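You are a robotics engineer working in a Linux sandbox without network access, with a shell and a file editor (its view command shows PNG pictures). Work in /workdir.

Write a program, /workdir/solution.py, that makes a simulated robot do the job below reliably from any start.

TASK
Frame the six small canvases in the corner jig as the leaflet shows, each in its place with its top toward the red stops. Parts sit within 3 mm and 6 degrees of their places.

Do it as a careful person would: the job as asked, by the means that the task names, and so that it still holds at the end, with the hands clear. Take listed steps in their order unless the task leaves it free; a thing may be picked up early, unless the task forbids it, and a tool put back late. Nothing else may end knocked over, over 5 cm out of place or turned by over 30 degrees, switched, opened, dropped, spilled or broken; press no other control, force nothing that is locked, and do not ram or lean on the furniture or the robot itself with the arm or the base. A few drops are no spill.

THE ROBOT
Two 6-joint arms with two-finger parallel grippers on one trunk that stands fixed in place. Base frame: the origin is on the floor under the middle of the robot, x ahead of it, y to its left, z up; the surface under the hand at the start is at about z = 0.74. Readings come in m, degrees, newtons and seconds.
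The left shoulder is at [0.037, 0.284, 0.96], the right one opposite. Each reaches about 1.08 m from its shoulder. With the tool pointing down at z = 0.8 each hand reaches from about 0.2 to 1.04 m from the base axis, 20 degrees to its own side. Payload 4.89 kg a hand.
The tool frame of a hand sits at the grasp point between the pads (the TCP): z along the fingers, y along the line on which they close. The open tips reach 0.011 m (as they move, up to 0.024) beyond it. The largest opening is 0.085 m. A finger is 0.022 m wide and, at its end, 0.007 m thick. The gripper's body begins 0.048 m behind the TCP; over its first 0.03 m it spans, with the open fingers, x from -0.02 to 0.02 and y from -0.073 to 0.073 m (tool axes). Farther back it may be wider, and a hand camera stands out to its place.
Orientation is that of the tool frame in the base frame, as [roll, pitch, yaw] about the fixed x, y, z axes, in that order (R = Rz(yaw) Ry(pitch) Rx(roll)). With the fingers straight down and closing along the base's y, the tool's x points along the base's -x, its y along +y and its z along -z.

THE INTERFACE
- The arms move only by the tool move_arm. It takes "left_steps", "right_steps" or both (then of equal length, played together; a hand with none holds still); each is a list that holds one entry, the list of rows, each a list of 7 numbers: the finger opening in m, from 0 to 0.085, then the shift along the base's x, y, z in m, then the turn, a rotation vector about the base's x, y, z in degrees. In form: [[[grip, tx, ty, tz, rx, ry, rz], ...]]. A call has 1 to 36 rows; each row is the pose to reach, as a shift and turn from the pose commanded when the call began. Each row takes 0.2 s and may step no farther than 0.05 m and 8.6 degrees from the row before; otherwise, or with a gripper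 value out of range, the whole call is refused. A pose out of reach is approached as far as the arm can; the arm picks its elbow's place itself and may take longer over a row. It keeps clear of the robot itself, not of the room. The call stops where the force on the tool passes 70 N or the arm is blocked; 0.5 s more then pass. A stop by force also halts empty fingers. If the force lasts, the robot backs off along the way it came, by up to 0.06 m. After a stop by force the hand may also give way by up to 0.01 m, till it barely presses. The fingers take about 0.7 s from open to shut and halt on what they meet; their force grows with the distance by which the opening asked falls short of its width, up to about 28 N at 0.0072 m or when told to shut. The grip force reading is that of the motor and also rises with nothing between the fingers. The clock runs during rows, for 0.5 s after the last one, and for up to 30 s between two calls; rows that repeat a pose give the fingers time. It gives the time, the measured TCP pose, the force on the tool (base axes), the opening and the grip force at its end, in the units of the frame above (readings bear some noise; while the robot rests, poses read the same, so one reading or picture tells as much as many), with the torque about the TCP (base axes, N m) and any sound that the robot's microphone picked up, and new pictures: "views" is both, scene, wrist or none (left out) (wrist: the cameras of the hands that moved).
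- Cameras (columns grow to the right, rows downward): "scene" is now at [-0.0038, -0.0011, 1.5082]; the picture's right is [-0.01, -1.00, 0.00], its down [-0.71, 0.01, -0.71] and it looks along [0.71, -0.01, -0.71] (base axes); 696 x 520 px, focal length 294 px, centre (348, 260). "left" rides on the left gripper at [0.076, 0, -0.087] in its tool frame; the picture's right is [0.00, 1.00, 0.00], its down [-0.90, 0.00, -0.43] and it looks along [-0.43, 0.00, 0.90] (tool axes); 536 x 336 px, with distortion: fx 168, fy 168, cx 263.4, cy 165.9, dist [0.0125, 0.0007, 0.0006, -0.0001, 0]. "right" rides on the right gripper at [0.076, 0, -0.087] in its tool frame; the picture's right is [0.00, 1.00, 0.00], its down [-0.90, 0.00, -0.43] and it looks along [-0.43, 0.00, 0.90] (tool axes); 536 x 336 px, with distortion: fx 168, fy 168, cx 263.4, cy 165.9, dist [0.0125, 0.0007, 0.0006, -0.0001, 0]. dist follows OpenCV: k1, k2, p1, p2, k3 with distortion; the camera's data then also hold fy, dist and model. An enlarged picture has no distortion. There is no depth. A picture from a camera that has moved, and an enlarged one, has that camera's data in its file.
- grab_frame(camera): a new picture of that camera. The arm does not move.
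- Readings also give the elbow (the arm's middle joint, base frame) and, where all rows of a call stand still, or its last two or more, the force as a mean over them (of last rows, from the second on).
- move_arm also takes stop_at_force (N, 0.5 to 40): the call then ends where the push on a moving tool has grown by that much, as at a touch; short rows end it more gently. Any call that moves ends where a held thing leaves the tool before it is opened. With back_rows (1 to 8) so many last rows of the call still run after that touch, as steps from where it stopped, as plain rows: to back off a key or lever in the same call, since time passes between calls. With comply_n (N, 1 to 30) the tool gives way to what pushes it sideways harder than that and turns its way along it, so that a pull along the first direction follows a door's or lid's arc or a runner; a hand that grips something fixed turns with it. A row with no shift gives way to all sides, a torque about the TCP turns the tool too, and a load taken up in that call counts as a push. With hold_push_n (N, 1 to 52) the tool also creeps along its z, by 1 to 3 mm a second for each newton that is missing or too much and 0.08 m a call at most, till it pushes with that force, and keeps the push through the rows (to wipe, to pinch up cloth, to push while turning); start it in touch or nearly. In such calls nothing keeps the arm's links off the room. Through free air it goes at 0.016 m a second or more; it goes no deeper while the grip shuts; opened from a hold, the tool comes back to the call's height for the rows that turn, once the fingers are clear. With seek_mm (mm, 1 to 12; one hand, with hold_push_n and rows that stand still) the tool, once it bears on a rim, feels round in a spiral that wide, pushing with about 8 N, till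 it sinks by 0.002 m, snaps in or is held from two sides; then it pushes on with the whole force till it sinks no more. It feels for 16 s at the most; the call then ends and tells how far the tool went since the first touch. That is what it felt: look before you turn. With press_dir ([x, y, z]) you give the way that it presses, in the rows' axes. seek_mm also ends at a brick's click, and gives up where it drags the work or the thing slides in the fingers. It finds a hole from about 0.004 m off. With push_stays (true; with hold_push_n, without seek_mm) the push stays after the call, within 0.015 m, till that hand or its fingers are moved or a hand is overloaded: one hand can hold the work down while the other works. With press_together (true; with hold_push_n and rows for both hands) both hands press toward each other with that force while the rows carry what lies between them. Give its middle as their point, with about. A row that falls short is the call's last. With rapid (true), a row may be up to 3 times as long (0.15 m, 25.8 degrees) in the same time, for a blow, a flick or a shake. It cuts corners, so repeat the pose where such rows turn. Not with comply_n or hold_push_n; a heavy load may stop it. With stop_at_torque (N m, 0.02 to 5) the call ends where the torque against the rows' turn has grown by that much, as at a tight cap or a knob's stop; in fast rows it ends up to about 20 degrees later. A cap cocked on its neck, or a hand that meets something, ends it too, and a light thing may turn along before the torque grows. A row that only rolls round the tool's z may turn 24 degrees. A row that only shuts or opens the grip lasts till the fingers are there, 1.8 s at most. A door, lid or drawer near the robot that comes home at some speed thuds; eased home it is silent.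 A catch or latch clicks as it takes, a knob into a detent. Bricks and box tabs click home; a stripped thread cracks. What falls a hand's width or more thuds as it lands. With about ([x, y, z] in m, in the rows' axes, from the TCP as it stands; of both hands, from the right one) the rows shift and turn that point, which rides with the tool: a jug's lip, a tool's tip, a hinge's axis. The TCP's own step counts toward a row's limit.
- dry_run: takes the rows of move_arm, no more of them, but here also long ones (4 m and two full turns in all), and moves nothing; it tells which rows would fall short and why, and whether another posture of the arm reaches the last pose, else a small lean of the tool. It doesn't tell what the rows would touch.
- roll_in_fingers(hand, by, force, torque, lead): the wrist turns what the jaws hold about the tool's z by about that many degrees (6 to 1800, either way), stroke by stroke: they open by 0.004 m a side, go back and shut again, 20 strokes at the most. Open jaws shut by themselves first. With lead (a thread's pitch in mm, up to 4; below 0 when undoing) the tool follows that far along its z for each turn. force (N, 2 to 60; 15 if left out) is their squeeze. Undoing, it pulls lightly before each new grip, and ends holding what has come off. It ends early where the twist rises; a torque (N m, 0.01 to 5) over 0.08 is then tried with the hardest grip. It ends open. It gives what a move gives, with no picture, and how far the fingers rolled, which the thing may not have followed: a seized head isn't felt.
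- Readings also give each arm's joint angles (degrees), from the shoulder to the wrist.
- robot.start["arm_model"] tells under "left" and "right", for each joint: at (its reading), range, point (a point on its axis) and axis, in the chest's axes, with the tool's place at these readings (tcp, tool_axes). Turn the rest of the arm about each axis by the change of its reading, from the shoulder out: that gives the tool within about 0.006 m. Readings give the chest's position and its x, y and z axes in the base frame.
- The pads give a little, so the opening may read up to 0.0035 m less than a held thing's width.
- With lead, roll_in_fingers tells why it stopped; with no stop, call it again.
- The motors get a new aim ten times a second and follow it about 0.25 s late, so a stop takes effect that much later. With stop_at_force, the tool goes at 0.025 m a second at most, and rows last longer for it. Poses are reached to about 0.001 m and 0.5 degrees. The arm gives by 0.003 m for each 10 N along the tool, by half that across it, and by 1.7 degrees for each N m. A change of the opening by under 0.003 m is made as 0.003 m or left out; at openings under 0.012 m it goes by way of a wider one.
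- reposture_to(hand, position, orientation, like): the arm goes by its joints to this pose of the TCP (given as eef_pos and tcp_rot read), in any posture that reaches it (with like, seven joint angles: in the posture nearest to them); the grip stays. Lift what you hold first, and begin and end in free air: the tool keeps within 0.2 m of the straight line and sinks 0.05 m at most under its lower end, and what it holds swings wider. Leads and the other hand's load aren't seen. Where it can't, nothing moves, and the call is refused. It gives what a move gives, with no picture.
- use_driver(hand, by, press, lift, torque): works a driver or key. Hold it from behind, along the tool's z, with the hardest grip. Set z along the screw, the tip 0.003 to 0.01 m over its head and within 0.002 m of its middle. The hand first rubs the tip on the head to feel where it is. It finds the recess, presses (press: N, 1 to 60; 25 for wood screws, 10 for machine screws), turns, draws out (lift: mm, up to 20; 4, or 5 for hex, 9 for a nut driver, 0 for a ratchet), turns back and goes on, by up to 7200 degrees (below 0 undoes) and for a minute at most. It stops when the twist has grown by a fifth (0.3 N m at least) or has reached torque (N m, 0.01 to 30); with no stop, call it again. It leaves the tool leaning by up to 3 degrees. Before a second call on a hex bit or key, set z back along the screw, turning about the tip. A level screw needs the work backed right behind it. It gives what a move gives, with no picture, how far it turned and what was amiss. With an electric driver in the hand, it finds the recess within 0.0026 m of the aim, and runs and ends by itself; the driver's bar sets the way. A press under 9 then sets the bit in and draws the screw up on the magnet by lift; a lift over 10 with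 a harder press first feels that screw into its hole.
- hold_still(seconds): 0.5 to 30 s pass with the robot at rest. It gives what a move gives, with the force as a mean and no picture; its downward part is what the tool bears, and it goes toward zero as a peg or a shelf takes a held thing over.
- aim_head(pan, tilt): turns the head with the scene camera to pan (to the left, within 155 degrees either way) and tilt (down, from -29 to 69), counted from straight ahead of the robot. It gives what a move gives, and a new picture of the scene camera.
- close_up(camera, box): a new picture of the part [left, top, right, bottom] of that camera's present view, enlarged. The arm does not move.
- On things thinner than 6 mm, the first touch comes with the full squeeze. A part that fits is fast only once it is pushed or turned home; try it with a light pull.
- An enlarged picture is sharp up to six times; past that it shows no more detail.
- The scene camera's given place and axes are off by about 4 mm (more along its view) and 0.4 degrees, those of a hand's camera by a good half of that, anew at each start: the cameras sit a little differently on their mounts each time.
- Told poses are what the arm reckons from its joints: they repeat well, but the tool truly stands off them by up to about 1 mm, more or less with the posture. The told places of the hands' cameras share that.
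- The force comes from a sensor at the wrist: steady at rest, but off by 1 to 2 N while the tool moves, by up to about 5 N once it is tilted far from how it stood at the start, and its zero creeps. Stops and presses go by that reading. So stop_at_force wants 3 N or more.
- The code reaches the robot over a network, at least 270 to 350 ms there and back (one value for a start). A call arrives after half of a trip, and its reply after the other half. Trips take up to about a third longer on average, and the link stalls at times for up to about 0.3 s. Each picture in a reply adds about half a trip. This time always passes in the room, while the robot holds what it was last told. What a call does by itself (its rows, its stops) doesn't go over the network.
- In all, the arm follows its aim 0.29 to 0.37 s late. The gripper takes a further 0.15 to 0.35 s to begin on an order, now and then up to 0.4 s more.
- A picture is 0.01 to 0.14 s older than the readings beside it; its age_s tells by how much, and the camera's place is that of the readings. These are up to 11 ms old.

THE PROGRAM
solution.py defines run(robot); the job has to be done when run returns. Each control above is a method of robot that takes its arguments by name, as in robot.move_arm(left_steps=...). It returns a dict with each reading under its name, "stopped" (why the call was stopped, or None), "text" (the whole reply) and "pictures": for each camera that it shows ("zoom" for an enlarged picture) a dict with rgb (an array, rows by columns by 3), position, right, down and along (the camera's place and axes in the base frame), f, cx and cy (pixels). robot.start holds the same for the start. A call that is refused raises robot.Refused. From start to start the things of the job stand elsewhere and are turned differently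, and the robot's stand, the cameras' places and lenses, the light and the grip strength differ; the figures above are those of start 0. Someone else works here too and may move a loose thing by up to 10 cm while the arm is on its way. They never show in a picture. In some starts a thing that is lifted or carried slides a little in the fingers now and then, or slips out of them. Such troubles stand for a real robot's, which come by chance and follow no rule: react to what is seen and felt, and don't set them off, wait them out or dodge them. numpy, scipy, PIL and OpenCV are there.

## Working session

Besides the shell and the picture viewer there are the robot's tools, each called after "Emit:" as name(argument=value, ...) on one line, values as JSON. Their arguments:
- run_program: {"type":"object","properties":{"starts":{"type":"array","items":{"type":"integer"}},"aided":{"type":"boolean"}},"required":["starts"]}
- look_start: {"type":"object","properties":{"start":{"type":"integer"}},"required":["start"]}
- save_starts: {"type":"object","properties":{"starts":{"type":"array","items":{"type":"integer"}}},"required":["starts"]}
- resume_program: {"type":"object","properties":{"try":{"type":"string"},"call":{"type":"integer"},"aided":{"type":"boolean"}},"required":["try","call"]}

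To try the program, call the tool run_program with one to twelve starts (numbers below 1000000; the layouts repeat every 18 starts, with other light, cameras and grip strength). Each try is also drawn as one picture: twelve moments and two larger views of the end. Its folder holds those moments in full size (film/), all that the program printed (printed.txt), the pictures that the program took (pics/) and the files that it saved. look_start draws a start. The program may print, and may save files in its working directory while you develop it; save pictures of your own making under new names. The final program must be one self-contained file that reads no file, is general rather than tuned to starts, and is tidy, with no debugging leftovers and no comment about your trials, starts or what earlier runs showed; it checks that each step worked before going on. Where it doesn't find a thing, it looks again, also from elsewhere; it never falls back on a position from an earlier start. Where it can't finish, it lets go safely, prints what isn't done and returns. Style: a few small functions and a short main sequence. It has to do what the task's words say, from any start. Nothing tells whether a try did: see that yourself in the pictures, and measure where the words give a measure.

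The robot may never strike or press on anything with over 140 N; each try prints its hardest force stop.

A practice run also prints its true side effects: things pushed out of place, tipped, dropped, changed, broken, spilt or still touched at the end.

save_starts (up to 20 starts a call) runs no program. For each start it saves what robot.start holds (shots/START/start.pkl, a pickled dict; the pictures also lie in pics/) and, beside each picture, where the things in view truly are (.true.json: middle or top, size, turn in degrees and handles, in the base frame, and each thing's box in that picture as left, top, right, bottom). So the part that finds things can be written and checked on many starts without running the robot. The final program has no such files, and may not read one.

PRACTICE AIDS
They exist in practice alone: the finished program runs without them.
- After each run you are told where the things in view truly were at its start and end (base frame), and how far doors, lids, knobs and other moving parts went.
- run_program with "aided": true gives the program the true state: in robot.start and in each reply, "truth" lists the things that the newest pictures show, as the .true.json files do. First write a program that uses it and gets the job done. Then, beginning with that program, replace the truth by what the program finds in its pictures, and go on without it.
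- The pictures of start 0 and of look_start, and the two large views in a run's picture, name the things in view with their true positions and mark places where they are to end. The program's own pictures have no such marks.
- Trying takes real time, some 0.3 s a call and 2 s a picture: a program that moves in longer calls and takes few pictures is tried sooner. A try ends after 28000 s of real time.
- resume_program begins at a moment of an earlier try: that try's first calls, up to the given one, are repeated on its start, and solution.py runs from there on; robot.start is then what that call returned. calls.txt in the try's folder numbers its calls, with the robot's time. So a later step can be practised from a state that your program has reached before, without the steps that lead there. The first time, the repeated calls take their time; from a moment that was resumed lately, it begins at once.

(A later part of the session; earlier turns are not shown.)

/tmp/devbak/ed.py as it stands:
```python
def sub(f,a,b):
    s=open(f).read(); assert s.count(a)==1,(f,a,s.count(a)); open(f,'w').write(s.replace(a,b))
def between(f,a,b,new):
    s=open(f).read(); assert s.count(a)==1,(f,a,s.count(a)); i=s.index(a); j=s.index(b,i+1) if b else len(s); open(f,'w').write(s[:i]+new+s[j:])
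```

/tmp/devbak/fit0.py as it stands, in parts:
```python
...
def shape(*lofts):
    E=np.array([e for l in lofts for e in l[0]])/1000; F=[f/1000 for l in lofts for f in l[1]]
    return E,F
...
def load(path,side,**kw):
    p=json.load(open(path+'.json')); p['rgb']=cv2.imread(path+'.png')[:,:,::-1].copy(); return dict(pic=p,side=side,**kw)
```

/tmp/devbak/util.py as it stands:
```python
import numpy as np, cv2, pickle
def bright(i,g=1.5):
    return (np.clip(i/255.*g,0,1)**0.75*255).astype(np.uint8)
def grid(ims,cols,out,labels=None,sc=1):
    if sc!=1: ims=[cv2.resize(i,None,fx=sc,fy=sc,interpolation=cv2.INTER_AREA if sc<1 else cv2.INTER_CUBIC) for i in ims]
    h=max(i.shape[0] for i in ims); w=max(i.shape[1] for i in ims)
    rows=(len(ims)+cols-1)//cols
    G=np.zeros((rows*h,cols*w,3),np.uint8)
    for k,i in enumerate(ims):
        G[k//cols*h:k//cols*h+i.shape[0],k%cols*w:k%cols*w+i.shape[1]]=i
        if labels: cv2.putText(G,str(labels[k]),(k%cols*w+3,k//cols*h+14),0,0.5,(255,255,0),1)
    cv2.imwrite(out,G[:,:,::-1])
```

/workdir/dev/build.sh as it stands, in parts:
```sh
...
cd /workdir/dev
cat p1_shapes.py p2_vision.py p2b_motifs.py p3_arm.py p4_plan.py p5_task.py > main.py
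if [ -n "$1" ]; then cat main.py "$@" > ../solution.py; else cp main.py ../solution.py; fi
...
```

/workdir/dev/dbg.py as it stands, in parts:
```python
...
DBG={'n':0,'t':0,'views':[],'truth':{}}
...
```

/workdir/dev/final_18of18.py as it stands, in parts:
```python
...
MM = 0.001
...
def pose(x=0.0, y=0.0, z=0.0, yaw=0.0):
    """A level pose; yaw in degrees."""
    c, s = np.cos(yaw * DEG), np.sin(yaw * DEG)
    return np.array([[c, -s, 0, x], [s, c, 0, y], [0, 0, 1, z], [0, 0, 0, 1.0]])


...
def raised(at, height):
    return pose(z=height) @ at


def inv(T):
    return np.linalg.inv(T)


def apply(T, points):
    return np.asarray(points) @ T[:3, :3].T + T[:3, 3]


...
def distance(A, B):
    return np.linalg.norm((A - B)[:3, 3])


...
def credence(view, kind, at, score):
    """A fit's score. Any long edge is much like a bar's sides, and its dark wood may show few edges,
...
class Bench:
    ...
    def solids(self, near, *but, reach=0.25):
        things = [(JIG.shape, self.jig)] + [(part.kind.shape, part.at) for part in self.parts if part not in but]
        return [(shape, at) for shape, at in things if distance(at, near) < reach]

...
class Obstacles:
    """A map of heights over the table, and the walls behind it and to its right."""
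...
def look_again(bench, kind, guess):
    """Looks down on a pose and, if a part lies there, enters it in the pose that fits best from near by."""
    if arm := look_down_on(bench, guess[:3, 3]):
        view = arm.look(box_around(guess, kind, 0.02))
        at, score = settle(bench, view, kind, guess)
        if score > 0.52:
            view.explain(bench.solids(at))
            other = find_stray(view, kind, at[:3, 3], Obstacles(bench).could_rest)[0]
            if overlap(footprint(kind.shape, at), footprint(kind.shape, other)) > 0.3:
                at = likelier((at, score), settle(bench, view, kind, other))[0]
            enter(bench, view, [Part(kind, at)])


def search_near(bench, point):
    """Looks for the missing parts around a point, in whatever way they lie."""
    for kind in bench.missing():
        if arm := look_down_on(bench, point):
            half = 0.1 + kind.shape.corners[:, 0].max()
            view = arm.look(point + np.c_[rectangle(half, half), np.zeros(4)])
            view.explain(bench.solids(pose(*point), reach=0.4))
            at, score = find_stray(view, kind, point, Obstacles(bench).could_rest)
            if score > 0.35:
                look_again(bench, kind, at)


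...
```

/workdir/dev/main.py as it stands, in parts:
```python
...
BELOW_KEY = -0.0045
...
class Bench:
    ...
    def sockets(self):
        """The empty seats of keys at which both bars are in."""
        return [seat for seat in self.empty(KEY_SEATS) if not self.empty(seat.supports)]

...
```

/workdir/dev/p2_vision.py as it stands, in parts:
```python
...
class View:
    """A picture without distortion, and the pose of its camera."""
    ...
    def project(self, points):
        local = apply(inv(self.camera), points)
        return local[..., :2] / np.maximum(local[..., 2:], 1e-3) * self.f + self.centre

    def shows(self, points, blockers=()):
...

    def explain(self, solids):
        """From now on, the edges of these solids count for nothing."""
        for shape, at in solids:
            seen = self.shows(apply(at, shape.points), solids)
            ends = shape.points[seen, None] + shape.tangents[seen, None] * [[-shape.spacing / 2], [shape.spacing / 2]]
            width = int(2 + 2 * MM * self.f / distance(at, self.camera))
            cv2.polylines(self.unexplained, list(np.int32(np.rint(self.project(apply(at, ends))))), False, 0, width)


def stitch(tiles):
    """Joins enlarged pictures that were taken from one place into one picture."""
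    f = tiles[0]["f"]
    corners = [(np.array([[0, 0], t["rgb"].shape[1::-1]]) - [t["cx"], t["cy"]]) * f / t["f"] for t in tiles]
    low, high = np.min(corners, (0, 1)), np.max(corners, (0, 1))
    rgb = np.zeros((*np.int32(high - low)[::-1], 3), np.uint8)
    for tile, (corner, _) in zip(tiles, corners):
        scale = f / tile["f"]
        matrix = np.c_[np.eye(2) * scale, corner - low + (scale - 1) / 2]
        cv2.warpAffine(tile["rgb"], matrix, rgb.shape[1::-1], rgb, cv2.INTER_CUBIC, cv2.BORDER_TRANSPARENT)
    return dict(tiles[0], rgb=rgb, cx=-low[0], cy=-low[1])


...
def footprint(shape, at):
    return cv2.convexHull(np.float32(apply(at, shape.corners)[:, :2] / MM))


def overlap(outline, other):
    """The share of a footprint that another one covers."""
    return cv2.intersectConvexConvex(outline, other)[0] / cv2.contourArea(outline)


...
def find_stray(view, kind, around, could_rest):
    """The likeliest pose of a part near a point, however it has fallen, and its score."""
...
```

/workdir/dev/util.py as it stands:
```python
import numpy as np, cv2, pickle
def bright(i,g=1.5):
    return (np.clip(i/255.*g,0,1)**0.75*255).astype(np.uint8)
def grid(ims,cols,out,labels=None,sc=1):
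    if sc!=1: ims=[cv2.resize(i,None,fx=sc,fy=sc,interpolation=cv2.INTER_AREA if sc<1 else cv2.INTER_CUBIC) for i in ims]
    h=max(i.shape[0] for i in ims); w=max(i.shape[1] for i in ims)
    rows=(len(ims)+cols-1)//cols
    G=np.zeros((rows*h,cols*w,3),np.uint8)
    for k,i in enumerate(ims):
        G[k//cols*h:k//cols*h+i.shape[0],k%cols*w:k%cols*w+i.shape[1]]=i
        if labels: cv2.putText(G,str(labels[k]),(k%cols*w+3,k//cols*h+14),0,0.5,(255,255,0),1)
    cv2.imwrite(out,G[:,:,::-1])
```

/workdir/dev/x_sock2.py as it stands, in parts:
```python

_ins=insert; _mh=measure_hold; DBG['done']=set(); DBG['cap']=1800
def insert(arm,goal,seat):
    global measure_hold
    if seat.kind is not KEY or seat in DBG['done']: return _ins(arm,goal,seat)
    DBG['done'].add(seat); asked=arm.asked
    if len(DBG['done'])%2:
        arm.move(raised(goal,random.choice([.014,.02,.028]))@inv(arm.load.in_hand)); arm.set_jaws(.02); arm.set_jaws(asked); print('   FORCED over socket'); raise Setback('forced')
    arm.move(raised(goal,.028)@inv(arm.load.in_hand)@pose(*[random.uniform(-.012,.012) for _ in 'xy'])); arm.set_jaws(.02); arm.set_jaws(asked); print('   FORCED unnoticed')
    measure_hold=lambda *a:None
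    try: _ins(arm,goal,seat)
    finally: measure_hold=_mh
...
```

Emit:
run_program(starts=[120,121,122,123], aided=true)

```text
start 120: the program ran to its end; ended at 1418 s after 616 calls; force stops 0; side effects: none; picture: runs/047_start120/film.png
truly, at the start (base frame, m): long frame bar middle [0.77, 0.087, 0.752], turned -1.0 degrees; short frame bar middle [0.717, 0.185, 0.752], turned 4.0 degrees; long frame bar middle [0.603, -0.183, 0.752], turned 93.0 degrees; short frame bar middle [0.747, -0.303, 0.752], turned 28.0 degrees; bow tie key middle [0.745, -0.537, 0.747], turned -96.0 degrees; bow tie key middle [0.591, -0.543, 0.747], turned -162.0 degrees; bow tie key middle [0.791, 0.264, 0.747], turned 75.0 degrees; bow tie key middle [0.932, 0.184, 0.747], turned 130.0 degrees; mounting batten middle [0.634, 0.378, 0.748], turned -79.0 degrees; mounting batten middle [0.74, -0.421, 0.748], turned 3.0 degrees; dandelion canvas middle [0.85, -0.515, 0.751], turned -140.0 degrees; zebra canvas middle [0.899, -0.345, 0.748], turned -93.0 degrees; ladybird canvas middle [0.892, 0.249, 0.751], turned 74.0 degrees; leopard canvas middle [0.918, 0.346, 0.748], turned -26.0 degrees; ginkgo canvas middle [0.989, -0.414, 0.748], turned -90.0 degrees; knot canvas middle [0.803, 0.397, 0.75], turned -65.0 degrees
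truly, at the end (base frame, m): long frame bar middle [0.686, -0.105, 0.761], turned -90.0 degrees; short frame bar middle [0.766, -0.01, 0.761], turned 180.0 degrees; long frame bar middle [0.844, -0.105, 0.761], turned 90.0 degrees; short frame bar middle [0.765, -0.2, 0.761], turned 0.0 degrees; bow tie key middle [0.836, -0.192, 0.756], turned -135.0 degrees; bow tie key middle [0.695, -0.018, 0.756], turned -135.0 degrees; bow tie key middle [0.836, -0.018, 0.756], turned 134.0 degrees; mounting batten middle [0.634, 0.378, 0.748], turned -79.0 degrees; mounting batten middle [0.74, -0.421, 0.748], turned 3.0 degrees; dandelion canvas middle [0.85, -0.515, 0.751], turned -140.0 degrees; zebra canvas middle [0.899, -0.345, 0.748], turned -93.0 degrees; ladybird canvas middle [0.892, 0.249, 0.751], turned 74.0 degrees; leopard canvas middle [0.918, 0.346, 0.748], turned -26.0 degrees; ginkgo canvas middle [0.989, -0.414, 0.748], turned -90.0 degrees; knot canvas middle [0.803, 0.397, 0.75], turned -65.0 degrees
                                                                                                                                                                                                                                                                                                                                                                                                                                                                                                                                                                                                                                                                                                                                                                                                                                                                                                                                                                                                                                                                                                                                                                                                                                                                                                                                                                                                                       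                                                                                                                                                                                                                                                                                                                                                                                                                                                                                                                                                                                                                                                                                                                                                                                                                                                                                                                                                                                                                                                                                                                                                                           .

start 121: the program ran to its end; ended at 1051 s after 492 calls; force stops 0; side effects: none; picture: runs/047_start121/film.png
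truly, at the start (base frame, m): long frame bar middle [0.703, 0.08, 0.752], turned -4.0 degrees; short frame bar middle [0.583, -0.138, 0.752], turned -88.0 degrees; long frame bar middle [0.718, -0.337, 0.752], turned -7.0 degrees; short frame bar middle [0.703, -0.433, 0.752], turned 2.0 degrees; bow tie key middle [0.798, -0.611, 0.747], turned -170.0 degrees; bow tie key middle [1.089, -0.467, 0.747], turned -162.0 degrees; bow tie key middle [0.92, 0.271, 0.747], turned 115.0 degrees; bow tie key middle [0.819, 0.277, 0.747], turned -85.0 degrees; mounting batten middle [0.736, 0.199, 0.748], turned 5.0 degrees; mounting batten middle [0.741, -0.519, 0.748], turned -5.0 degrees; dandelion canvas middle [0.905, -0.566, 0.751], turned -85.0 degrees; zebra canvas middle [1.007, -0.492, 0.748], turned 42.0 degrees; ladybird canvas middle [0.983, 0.125, 0.751], turned 40.0 degrees; leopard canvas middle [0.718, 0.304, 0.748], turned 108.0 degrees; ginkgo canvas middle [0.874, -0.435, 0.748], turned -106.0 degrees; knot canvas middle [0.885, 0.1, 0.75], turned -95.0 degrees
truly, at the end (base frame, m): long frame bar middle [0.686, -0.154, 0.761], turned -90.0 degrees; short frame bar middle [0.765, -0.06, 0.761], turned -180.0 degrees; long frame bar middle [0.844, -0.154, 0.761], turned 90.0 degrees; short frame bar middle [0.766, -0.249, 0.761], turned 0.0 degrees; bow tie key middle [0.694, -0.241, 0.756], turned -44.0 degrees; bow tie key middle [0.836, -0.067, 0.756], turned 136.0 degrees; bow tie key middle [0.694, -0.067, 0.756], turned -136.0 degrees; mounting batten middle [0.736, 0.199, 0.748], turned 5.0 degrees; mounting batten middle [0.741, -0.519, 0.748], turned -5.0 degrees; dandelion canvas middle [0.905, -0.566, 0.751], turned -85.0 degrees;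 zebra canvas middle [1.007, -0.492, 0.748], turned 42.0 degrees; ladybird canvas middle [0.983, 0.125, 0.751], turned 40.0 degrees; leopard canvas middle [0.718, 0.304, 0.748], turned 108.0 degrees; ginkgo canvas middle [0.874, -0.435, 0.748], turned -106.0 degrees; knot canvas middle [0.885, 0.1, 0.75], turned -95.0 degrees
                                                                                                                                                                                                                                                                                                                                                                                                                                                                                                                                                                                                                                                                                                                                                                                                                                                                                                                                                                                                                                                                                                                                                                                                                                                                                                                                                                                                                                                                                                                                                                                                                                                                                                                                                                                                                                                                                                                                                                                                                                                                                                                                                        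                                                                                                                                                                                                                                                                                                                                                                                                                                          .

start 122: the program ran to its end; ended at 1807 s after 633 calls; force stops 0; side effects: none; picture: runs/047_start122/film.png
truly, at the start (base frame, m): long frame bar middle [0.552, -0.011, 0.752], turned 1.0 degrees; short frame bar middle [0.565, 0.058, 0.752], turned 1.0 degrees; long frame bar middle [0.546, -0.368, 0.752], turned 0.0 degrees; short frame bar middle [0.556, -0.456, 0.752], turned -4.0 degrees; bow tie key middle [0.706, -0.402, 0.747], turned -16.0 degrees; bow tie key middle [0.424, -0.555, 0.747], turned 139.0 degrees; bow tie key middle [0.849, 0.089, 0.747], turned -28.0 degrees; bow tie key middle [0.548, 0.283, 0.747], turned 172.0 degrees; mounting batten middle [0.548, 0.172, 0.748], turned 17.0 degrees; mounting batten middle [0.565, -0.55, 0.748], turned 0.0 degrees; dandelion canvas middle [0.474, -0.637, 0.751], turned 142.0 degrees; zebra canvas middle [0.847, -0.477, 0.748], turned 176.0 degrees; ladybird canvas middle [0.739, 0.146, 0.751], turned 89.0 degrees; leopard canvas middle [0.712, 0.27, 0.748], turned -21.0 degrees; ginkgo canvas middle [0.765, -0.586, 0.748], turned 106.0 degrees; knot canvas middle [0.725, -0.008, 0.75], turned -168.0 degrees
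truly, at the end (base frame, m): long frame bar middle [0.536, -0.205, 0.761], turned -90.0 degrees; short frame bar middle [0.615, -0.11, 0.761], turned -180.0 degrees; long frame bar middle [0.694, -0.205, 0.761], turned 90.0 degrees; short frame bar middle [0.615, -0.3, 0.761], turned 0.0 degrees; bow tie key middle [0.686, -0.292, 0.756], turned 45.0 degrees; bow tie key middle [0.543, -0.118, 0.763], turned -130.0 degrees; bow tie key middle [0.686, -0.118, 0.756], turned 134.0 degrees; mounting batten middle [0.548, 0.172, 0.748], turned 17.0 degrees; mounting batten middle [0.565, -0.55, 0.748], turned 0.0 degrees; dandelion canvas middle [0.474, -0.637, 0.751], turned 142.0 degrees; zebra canvas middle [0.847, -0.477, 0.748], turned 176.0 degrees; ladybird canvas middle [0.739, 0.146, 0.751], turned 89.0 degrees; leopard canvas middle [0.712, 0.27, 0.748], turned -21.0 degrees; ginkgo canvas middle [0.765, -0.586, 0.748], turned 106.0 degrees; knot canvas middle [0.725, -0.008, 0.75], turned -168.0 degrees; framing leaflet middle [0.874, -0.21, 0.873], turned -90.0 degrees
look_again 0.57 [0.4 0.7 -1.0|4.7 -3.9 2.3] f601
   fit218 look_again 0.54 [-1.2 -1.2 0.1|0.0 0.0 0.2] f601
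   fit219 STRAY bow tie key 0.20 at [0.515, -0.335, 0.774] around [0.54, -0.29] truth [0.686, -0.292, 0.756] off [-171.  -36.   17.] yaw 45.0/178 tilt 0/98
   #599 guard 8 z 0.7835 [-0.5, 0.1, 0.7]  
   #600 guard 12 z 0.7814 [-0.5, -0.3, 0.7]  
   #601 guard 16 z 0.7804 [-1.0, -0.1, 1.4]  
   PRESS -7.2 is_bare_socket
   fit220 STRAY bow tie key 0.42 at [0.655, -0.339, 0.779] around [0.69, -0.29] truth [0.686, -0.292, 0.756] off [-31. -40.  21.] yaw 45.0/-100 tilt 0/100
   fit221 look_again 0.28 [2.7 -1.0 -6.6|3.9 -8.0 10.8] f859
   fit222 look_again 0.20 [0.1 1.4 0.2|-5.5 0.0 -0.0] f859
   fit223 STRAY bow tie key 0.48 at [0.623, -0.341, 0.76] around [0.63, -0.31] truth [0.686, -0.292, 0.756] off [-63. -42.   3.] yaw 45.0/-95 tilt 0/94
   fit224 look_again 0.33 [-0.2 3.1 -4.6|-1.7 -4.3 3.1] f884
   fit225 look_again 0.28 [-0.0 -0.7 0.1|-0.8 0.0 -0.0] f884
   fit226 STRAY bow tie key 0.38 at [0.825, -0.476, 0.773] around [0.78, -0.31] truth [0.686, -0.292, 0.756] off [ 142. -177.   19.] yaw 45.0/151 tilt 0/74
   fit227 look_again 0.27 [-4.4 -0.0 -0.7|-2.2 -17.8 -3.5] f716
   fit228 look_again 0.23 [2.5 0.0 -2.5|-0.0 -8.3 -0.0] f716
   fit229 STRAY bow tie key 0.60 at [0.716, -0.013, 0.766] around [0.63, -0.16] truth [0.686, -0.118, 0.756] off [ 28. 108.  17.] yaw 134.0/8 tilt 0/25
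   fit230 look_again 0.41 [8.7 -7.5 0.0|-16.9 7.2 -2.2] f699
   fit231 look_again 0.39 [-2.4 6.6 -0.0|-0.0 0.0 -4.5] f699
   fit232 STRAY bow tie key 0.39 at [0.716, -0.039, 0.767] around [0.78, -0.16] truth [0.686, -0.118, 0.756] off [31. 72.  8.] yaw 134.0/6 tilt 0/116
Traceback (most recent call last):
  File "solution.py", line 1315, in search_near
    look_again(bench, kind, at)
    ~~~~~~~~~~^^^^^^^^^^^^^^^^^
  File "solution.py", line 1295, in look_again
    view = arm.look(box_around(guess, kind, 0.02))
  File "solution.py", line 807, in look
    self.note(self.robot.hold_still(seconds=0.5))
              ~~~~~~~~~~~~~~~~~~~~~^^^^^^^^^^^^^
  File "solution.py", line 1601, in f
    if DBG['t']-s.start['t']>DBG.get('cap',2600) and name!='aim_head': raise RuntimeError('time cap')
                                                                       ^^^^^^^^^^^^^^^^^^^^^^^^^^^^^^
RuntimeError: time cap
VERDICT [('bow tie key', [0.543, -0.118, 0.763], -130.0), ('bow tie key', [0.686, -0.292, 0.756], 45.0)] worst 0.4
JIG [0.6153, -0.2051, 0.7485] -0.04 t 1806.3 cpu 653

start 123: the program ran to its end; ended at 1811 s after 593 calls; force stops 0; side effects: none; picture: runs/047_start123/film.png
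truly, at the start (base frame, m): long frame bar middle [0.645, 0.066, 0.752], turned 3.0 degrees; short frame bar middle [0.663, 0.149, 0.752], turned -2.0 degrees; long frame bar middle [0.646, -0.303, 0.752], turned -3.0 degrees; short frame bar middle [0.656, -0.379, 0.752], turned -4.0 degrees; bow tie key middle [0.727, -0.516, 0.747], turned -176.0 degrees; bow tie key middle [0.655, -0.511, 0.747], turned -35.0 degrees; bow tie key middle [0.796, 0.098, 0.747], turned 75.0 degrees; bow tie key middle [0.559, 0.303, 0.747], turned 17.0 degrees; mounting batten middle [0.635, 0.236, 0.748], turned -1.0 degrees; mounting batten middle [0.682, -0.455, 0.748], turned 2.0 degrees; dandelion canvas middle [0.815, -0.312, 0.751], turned 2.0 degrees; zebra canvas middle [0.982, -0.413, 0.748], turned 98.0 degrees; ladybird canvas middle [0.662, 0.364, 0.751], turned 96.0 degrees; leopard canvas middle [0.839, 0.301, 0.748], turned 100.0 degrees; ginkgo canvas middle [0.871, -0.395, 0.748], turned -101.0 degrees; knot canvas middle [0.822, 0.181, 0.75], turned -42.0 degrees
truly, at the end (base frame, m): long frame bar middle [0.636, -0.105, 0.761], turned -90.0 degrees; short frame bar middle [0.715, -0.01, 0.761], turned 180.0 degrees; long frame bar middle [0.794, -0.106, 0.761], turned 90.0 degrees; short frame bar middle [0.715, -0.2, 0.761], turned 0.0 degrees; bow tie key middle [0.644, -0.027, 0.762], turned 128.0 degrees; bow tie key middle [0.774, -0.022, 0.764], turned 25.0 degrees; mounting batten middle [0.635, 0.236, 0.748], turned -1.0 degrees; dandelion canvas middle [0.815, -0.312, 0.751], turned 2.0 degrees; zebra canvas middle [0.982, -0.413, 0.748], turned 98.0 degrees; ladybird canvas middle [0.662, 0.364, 0.751], turned 96.0 degrees; leopard canvas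 middle [0.839, 0.301, 0.748], turned 100.0 degrees; ginkgo canvas middle [0.871, -0.395, 0.748], turned -101.0 degrees; knot canvas middle [0.822, 0.181, 0.75], turned -42.0 degrees; framing leaflet middle [0.973, -0.107, 0.873], turned -92.0 degrees

   #564 guard 16 z 0.7950 [0.2, 1.3, 3.6]  the force on the tool changed by as muc 
   PRESS 7.3 is_bare_socket
   ENTER bow tie key in  level truth [0.774, -0.02, 0.764] off [12.  3. -1.] yaw 24.0/-44 tilt 180/0
t1736 #566 bow tie key left from [0.638, -0.031] w 15.0 lean 36 skew 40 cant -50 to [-0.167, 0.056] STAGE PERCHED
   fit240 sight 0.60 [-0.8 0.6 -0.5|0.8 -0.2 -0.7] f680
   #571 guard 6 z 0.7914 [-1.2, -0.3, 2.0]  the force on the tool changed by as muc 
   SETBACK the fingers met something
Setback: the fingers met something
   fit241 inspect 0.85 [-0.3 -0.1 -0.2|0.0 0.0 -0.0] f228
   fit242 sits 0.78 [1.5 0.5 -0.2|0.0 0.0 -0.1] f372
   fit243 sits 0.77 [1.5 0.7 -0.3|0.7 0.2 0.0] f372
   fit244 sits 0.88 [-0.7 0.7 0.8|0.0 0.0 0.1] f245
   fit245 sits 0.88 [-0.8 0.6 1.0|-0.1 -0.2 0.0] f245
   fit246 sits 0.75 [0.5 0.4 0.2|0.0 0.0 0.1] f262
   fit247 sits 0.72 [0.5 0.5 0.3|0.6 0.3 0.2] f262
   fit248 sits 0.85 [-0.5 -0.3 0.2|0.0 0.0 -0.6] f262
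   fit249 sits 0.82 [-0.4 -0.6 1.1|0.7 -0.5 -0.9] f262
   stock 10 missing ['bow tie key', 'bow tie key'] 0.07
   fit250 look_again 0.80 [0.8 -0.5 0.6|-0.3 -0.4 0.8] f614
   fit251 look_again 0.58 [1.3 0.5 -1.2|0.0 -0.1 -0.0] f614
   fit252 STRAY bow tie key 0.49 at [0.641, -0.034, 0.759] around [0.64, -0.03] truth [0.644, -0.027, 0.762] off [ 2. -2. -2.] yaw 128.0/25 tilt 99/82
   fit253 look_again 0.47 [0.7 -0.2 0.1|0.2 -0.3 -0.4] f614
   fit254 look_again 0.21 [0.1 2.1 -2.7|2.0 0.0 -0.0] f614
   ENTER bow tie key in  leaning truth [0.644, -0.027, 0.762] off [ 0.  0. -0.] yaw 128.0/127 tilt 99/80
Traceback (most recent call last):
  File "solution.py", line 1336, in take_stock
    look_again(bench, part.kind, part.at)
    ~~~~~~~~~~^^^^^^^^^^^^^^^^^^^^^^^^^^^
  File "solution.py", line 1295, in look_again
    view = arm.look(box_around(guess, kind, 0.02))
  File "solution.py", line 807, in look
    self.note(self.robot.hold_still(seconds=0.5))
              ~~~~~~~~~~~~~~~~~~~~~^^^^^^^^^^^^^
  File "solution.py", line 1601, in f
    if DBG['t']-s.start['t']>DBG.get('cap',2600) and name!='aim_head': raise RuntimeError('time cap')
                                                                       ^^^^^^^^^^^^^^^^^^^^^^^^^^^^^^
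RuntimeError: time cap
VERDICT [('bow tie key', [0.774, -0.022, 0.764], 25.0), ('bow tie key', [0.774, -0.022, 0.764], 25.0), ('bow tie key', [0.644, -0.027, 0.762], 128.0), ('bow tie key', [0.644, -0.027, 0.762], 128.0)] worst 2.0
JIG [0.715, -0.1042, 0.7486] 0.13 t 1810.9 cpu 668
```

```bash
cd /workdir/dev; cp ../runs/045_start117/solution.py /workdir/dev/final_18of18.py; cp final_18of18.py ../solution.py
for s in 120 121 122 123; do echo "== $s"; grep -E "^t[0-9]+ #.*key|FORCED|PRESS|SETBACK|ENTER|UNSEATED|VERDICT" ../runs/047_start$s/printed.txt | cut -c1-128 | sed 's/bow tie //g; s/  */ /g' | head -$([ $s -lt 122 ] && echo 0 || echo 44); grep -cE "FORCED" ../runs/047_start$s/printed.txt; grep VERDICT ../runs/047_start$s/printed.txt | cut -c1-120; done
```

```text
== 120
4
VERDICT OK worst 1.0
== 121
4
VERDICT OK worst 1.8
== 122
 SETBACK the right arm did not arrive: stopped in row 7 (right hand): the held thing left the tool; the commanded pose is now 
t255 #133 key left from [0.849, 0.089] w 13.6 lean 0 skew 0 cant 0 to [0.071, 0.087] 
 FORCED over socket
 SETBACK forced
 PRESS -7.1 is_bare_socket
 PRESS -7.3 is_bare_socket
 PRESS -7.5 is_bare_socket
 ENTER key in leaning truth [0.688, -0.12, 0.764] off [ 1. 1. -1.] yaw -134.0/46 tilt 90/90
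t529 #231 key left from [0.683, -0.114] w 15.0 lean 0 skew 0 cant 82 to [0.016, 0.203] STAGE PERCHED
t584 #246 key left from [0.638, -0.015] w 24 lean 45 skew 0 cant 0 to [0.02, 0.176] STAGE PERCHED
t615 #260 key right from [0.635, -0.029] w 13.6 lean 0 skew 0 cant 0 to [-0.071, 0.087] 
 FORCED unnoticed
 SETBACK the key does not go in
 PRESS -7.3 is_bare_socket
 PRESS -7.2 is_bare_socket
 PRESS -7.4 is_bare_socket
t1501 #516 key left from [0.547, 0.282] w 13.6 lean 0 skew 0 cant 0 to [0.071, 0.087] 
 PRESS -0.5 put_in
t1553 #542 key right from [0.706, -0.402] w 13.6 lean 0 skew 0 cant 0 to [0.071, -0.087] 
 FORCED over socket
 SETBACK forced
 PRESS -0.2 is_bare_socket
 ENTER key in seat level truth [0.686, -0.292, 0.756] off [ 0. -0. -0.] yaw 45.0/44 tilt 0/0
 PRESS -7.2 is_bare_socket
VERDICT [('key', [0.543, -0.118, 0.763], -130.0), ('key', [0.686, -0.292, 0.756], 45.0)] worst 0.4
3
VERDICT [('bow tie key', [0.543, -0.118, 0.763], -130.0), ('bow tie key', [0.686, -0.292, 0.756], 45.0)] worst 0.4
== 123
t206 #106 key right from [0.794, 0.098] w 13.6 lean 0 skew 0 cant 0 to [-0.071, 0.087] 
 FORCED over socket
 SETBACK forced
 PRESS -6.9 is_bare_socket
 PRESS -7.0 is_bare_socket
 PRESS -6.8 is_bare_socket
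 ENTER key in leaning truth [0.644, -0.026, 0.762] off [-0. -0. -0.] yaw 129.0/128 tilt 98/82
t514 #206 key left from [0.638, -0.031] w 15.0 lean 39 skew 40 cant -51 to [-0.167, 0.056] STAGE PERCHED
 SETBACK the fingers met something
t585 #229 key left from [0.558, 0.304] w 13.6 lean 0 skew 0 cant 0 to [0.071, 0.087] 
 FORCED unnoticed
 SETBACK the key does not go in
 PRESS 7.4 is_bare_socket
 ENTER key in level truth [0.774, -0.021, 0.764] off [12. 4. -1.] yaw 24.0/-44 tilt 180/0
 PRESS -7.1 is_bare_socket
 ENTER key in leaning truth [0.644, -0.026, 0.762] off [-0. -0. 1.] yaw 128.0/129 tilt 99/78
t844 #318 key left from [0.638, -0.031] w 15.0 lean 40 skew 40 cant -50 to [-0.167, 0.056] STAGE PERCHED
 SETBACK the fingers met something
 ENTER key in leaning truth [0.644, -0.026, 0.762] off [-0. -0. -0.] yaw 128.0/128 tilt 100/80
 PRESS -6.7 is_bare_socket
t1620 #529 key left from [0.638, -0.031] w 15.0 lean 35 skew 40 cant -50 to [-0.167, 0.056] STAGE PERCHED
 SETBACK the fingers met something
 ENTER key in leaning truth [0.644, -0.027, 0.762] off [ 0. 0. -0.] yaw 128.0/128 tilt 100/80
 PRESS 7.3 is_bare_socket
 ENTER key in level truth [0.774, -0.02, 0.764] off [12. 3. -1.] yaw 24.0/-44 tilt 180/0
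t1736 #566 key left from [0.638, -0.031] w 15.0 lean 36 skew 40 cant -50 to [-0.167, 0.056] STAGE PERCHED
 SETBACK the fingers met something
 ENTER key in leaning truth [0.644, -0.027, 0.762] off [ 0. 0. -0.] yaw 128.0/127 tilt 99/80
VERDICT [('key', [0.774, -0.022, 0.764], 25.0), ('key', [0.774, -0.022, 0.764], 25.0), ('key', [0.644, -
2
VERDICT [('bow tie key', [0.774, -0.022, 0.764], 25.0), ('bow tie key', [0.774, -0.022, 0.764], 25.0), ('bow tie key', [
```

```bash
cd /workdir/dev; f=../runs/047_start122/printed.txt; n=$(grep -n "does not go in" $f | head -1 | cut -d: -f1); tail -n +$n $f | grep -E "look_again|STRAY|PRESS" | sed 's/bow tie //g; s/  */ /g' | cut -c1-100 | head -22; echo; f=../runs/047_start123/printed.txt; n=$(grep -n "does not go in" $f | head -1 | cut -d: -f1); tail -n +$n $f | grep -E "look_again|STRAY|PRESS|sight" | sed 's/bow tie //g; s/  */ /g' | cut -c1-100 | head -8; grep -m1 -A1 "^t514" $f | tail -1
```

```text
 fit104 look_again 0.04 [-6.8 -1.1 0.3|0.9 -3.3 0.4] f765
 fit105 look_again 0.04 [1.0 2.2 0.0|0.0 0.0 1.9] f765
 fit106 look_again 0.56 [0.3 -0.4 -0.2|-1.3 -1.6 -0.9] f601
 fit107 look_again 0.54 [-0.4 0.2 0.0|-0.0 0.0 -0.1] f601
 fit108 STRAY key 0.30 at [0.665, -0.133, 0.761] around [0.69, -0.12] truth [0.544, -0.117, 0.763] o
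 PRESS -7.3 is_bare_socket
 fit109 look_again 0.53 [-0.1 0.1 -0.7|-0.3 -0.7 -0.7] f601
 fit110 look_again 0.54 [-0.2 0.1 -0.2|-0.0 0.0 -0.1] f601
 fit111 STRAY key 0.23 at [0.683, -0.336, 0.79] around [0.69, -0.29] truth [0.706, -0.402, 0.747] of
 PRESS -7.2 is_bare_socket
 fit112 look_again 0.32 [2.8 2.7 2.7|24.8 -11.0 3.2] f607
 fit113 look_again 0.26 [-3.8 -5.0 0.3|0.0 0.0 0.8] f607
 fit114 look_again 0.55 [-0.2 0.0 -1.2|3.5 -0.8 0.0] f601
 fit115 look_again 0.55 [-0.4 -0.6 -0.1|0.0 0.0 2.8] f601
 fit116 STRAY key 0.17 at [0.571, -0.309, 0.77] around [0.54, -0.29] truth [0.706, -0.402, 0.747] of
 PRESS -7.4 is_bare_socket
 fit117 STRAY key 0.34 at [0.541, -0.113, 0.759] around [0.55, -0.12] truth [0.544, -0.117, 0.763] o
 fit118 STRAY key 0.42 at [0.407, -0.302, 0.752] around [0.48, -0.16] truth [0.544, -0.117, 0.763] o
 fit119 look_again 0.28 [-2.9 -6.0 4.1|-15.8 13.7 4.4] f698
 fit120 look_again 0.21 [-0.1 -3.0 1.6|-2.9 0.0 -0.0] f698
 fit121 STRAY key 0.58 at [0.714, -0.035, 0.784] around [0.63, -0.16] truth [0.544, -0.117, 0.763] o
 fit122 look_again 0.34 [-0.4 -5.4 -1.4|10.1 13.9 -7.7] f622

 fit102 look_again 0.02 [2.1 2.2 0.4|-2.5 1.2 -0.8] f621
 fit103 look_again 0.02 [0.2 0.9 0.0|-0.0 -0.0 2.3] f621
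 fit104 look_again 0.52 [-0.1 -2.5 4.5|-1.3 -2.3 1.1] f601
 fit105 look_again 0.39 [-0.1 0.8 0.4|0.0 -0.0 0.3] f601
 fit106 STRAY key 0.50 at [0.774, -0.021, 0.758] around [0.78, -0.02] truth [0.774, -0.021, 0.764] o
 fit107 look_again 0.51 [0.0 -0.0 -0.0|-0.1 -0.1 -0.1] f601
 fit108 look_again 0.51 [-0.2 0.5 0.1|-0.0 0.0 -0.0] f601
 PRESS 7.4 is_bare_socket
   fit78 sight 0.62 [-1.2 0.6 -0.6|-0.9 0.0 0.7] f697
```

```bash
cd /workdir/dev; python3 - <<'E'
from util import *
L=[('122',112),('122',117),('122',106),('123',104),('123',107),('123',78)]
ims=[cv2.imread(f'/workdir/runs/047_start{s}/fit{n:03d}.jpg')[:,:,::-1] for s,n in L]
ims=[cv2.resize(i,None,fx=520/i.shape[1],fy=520/i.shape[1],interpolation=cv2.INTER_AREA) for i in ims]
grid(ims,3,'/tmp/g.png',labels=[f'{s}/{n}' for s,n in L],sc=1)
E
```

```text
(no output)
```

View /tmp/g.png

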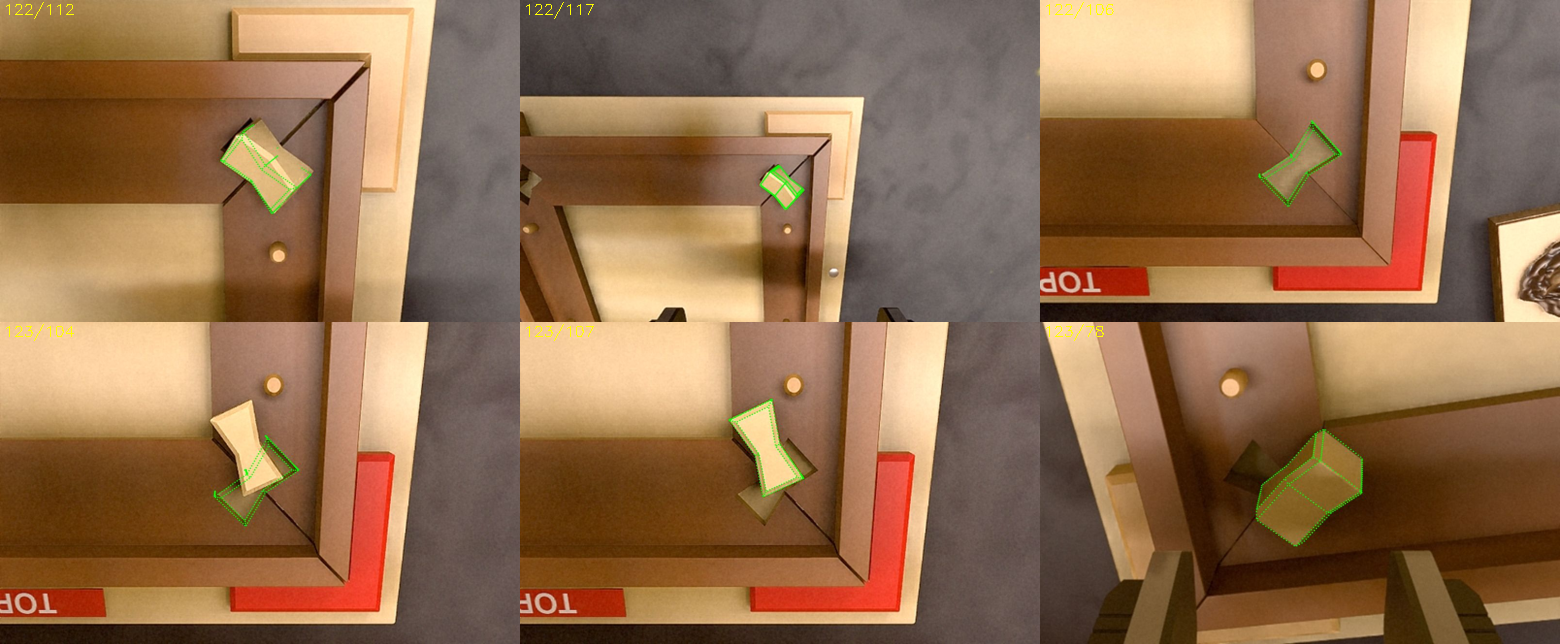

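```bash
cd /workdir/dev; python3 - <<'E'
from ed import *
between('p2_vision.py','    def explain(self, solids):','def stitch(','''    def without(self, solids):
        """The same picture, in which the edges of these solids count for nothing."""
        view = copy.copy(self)
        view.unexplained = self.unexplained.copy()
        for shape, at in solids:
            seen = self.shows(apply(at, shape.points), solids)
            ends = shape.points[seen, None] + shape.tangents[seen, None] * [[-shape.spacing / 2], [shape.spacing / 2]]
            width = int(2 + 2 * MM * self.f / distance(at, self.camera))
            cv2.polylines(view.unexplained, list(np.int32(np.rint(self.project(apply(at, ends))))), False, 0, width)
        return view


''')
sub('p5_task.py','''            view.explain(bench.solids(at))
            other = find_stray(view, kind, at[:3, 3], Obstacles(bench).could_rest)[0]
            if overlap(footprint(kind.shape, at), footprint(kind.shape, other)) > 0.3:
''','''            other = find_stray(view.without(bench.solids(at)), kind, at[:3, 3], Obstacles(bench).could_rest)[0]
            if overlap(footprint(kind.shape, at), footprint(kind.shape, other)) > 0.15:
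''')
sub('p5_task.py','''            view.explain(bench.solids(pose(*point), reach=0.4))
            at, score = find_stray(view, kind, point, Obstacles(bench).could_rest)
''','''            known = bench.solids(pose(*point), reach=0.4)
            at, score = find_stray(view.without(known), kind, point, Obstacles(bench).could_rest)
''')
E
grep -n "explain(" p*.py; ./build.sh; awk 'length>120 {print FILENAME": "FNR": "length}' p*.py
python3 - <<'E'
import re
s=open('/workdir/dev/x_sock2.py').read()
s=s.replace("if len(DBG['done'])%2:","if True:").replace("DBG['cap']=1800","DBG['cap']=1500")
s=s.replace("raised(goal,random.choice([.014,.02,.028]))@inv(arm.load.in_hand))","raised(goal,random.choice([.02,.028,.035]))@inv(arm.load.in_hand)@pose(random.uniform(-.012,.002),random.uniform(-.002,.002)))")
s=s.replace("seat in DBG['done']: return","seat in DBG['done'] or len(DBG['done'])>=3: return")
open('/workdir/dev/x_sock3.py','w').write(s)
E
./build.sh dbg.py x_sock3.py
```

```text
1588 main.py
1588 main.py
```

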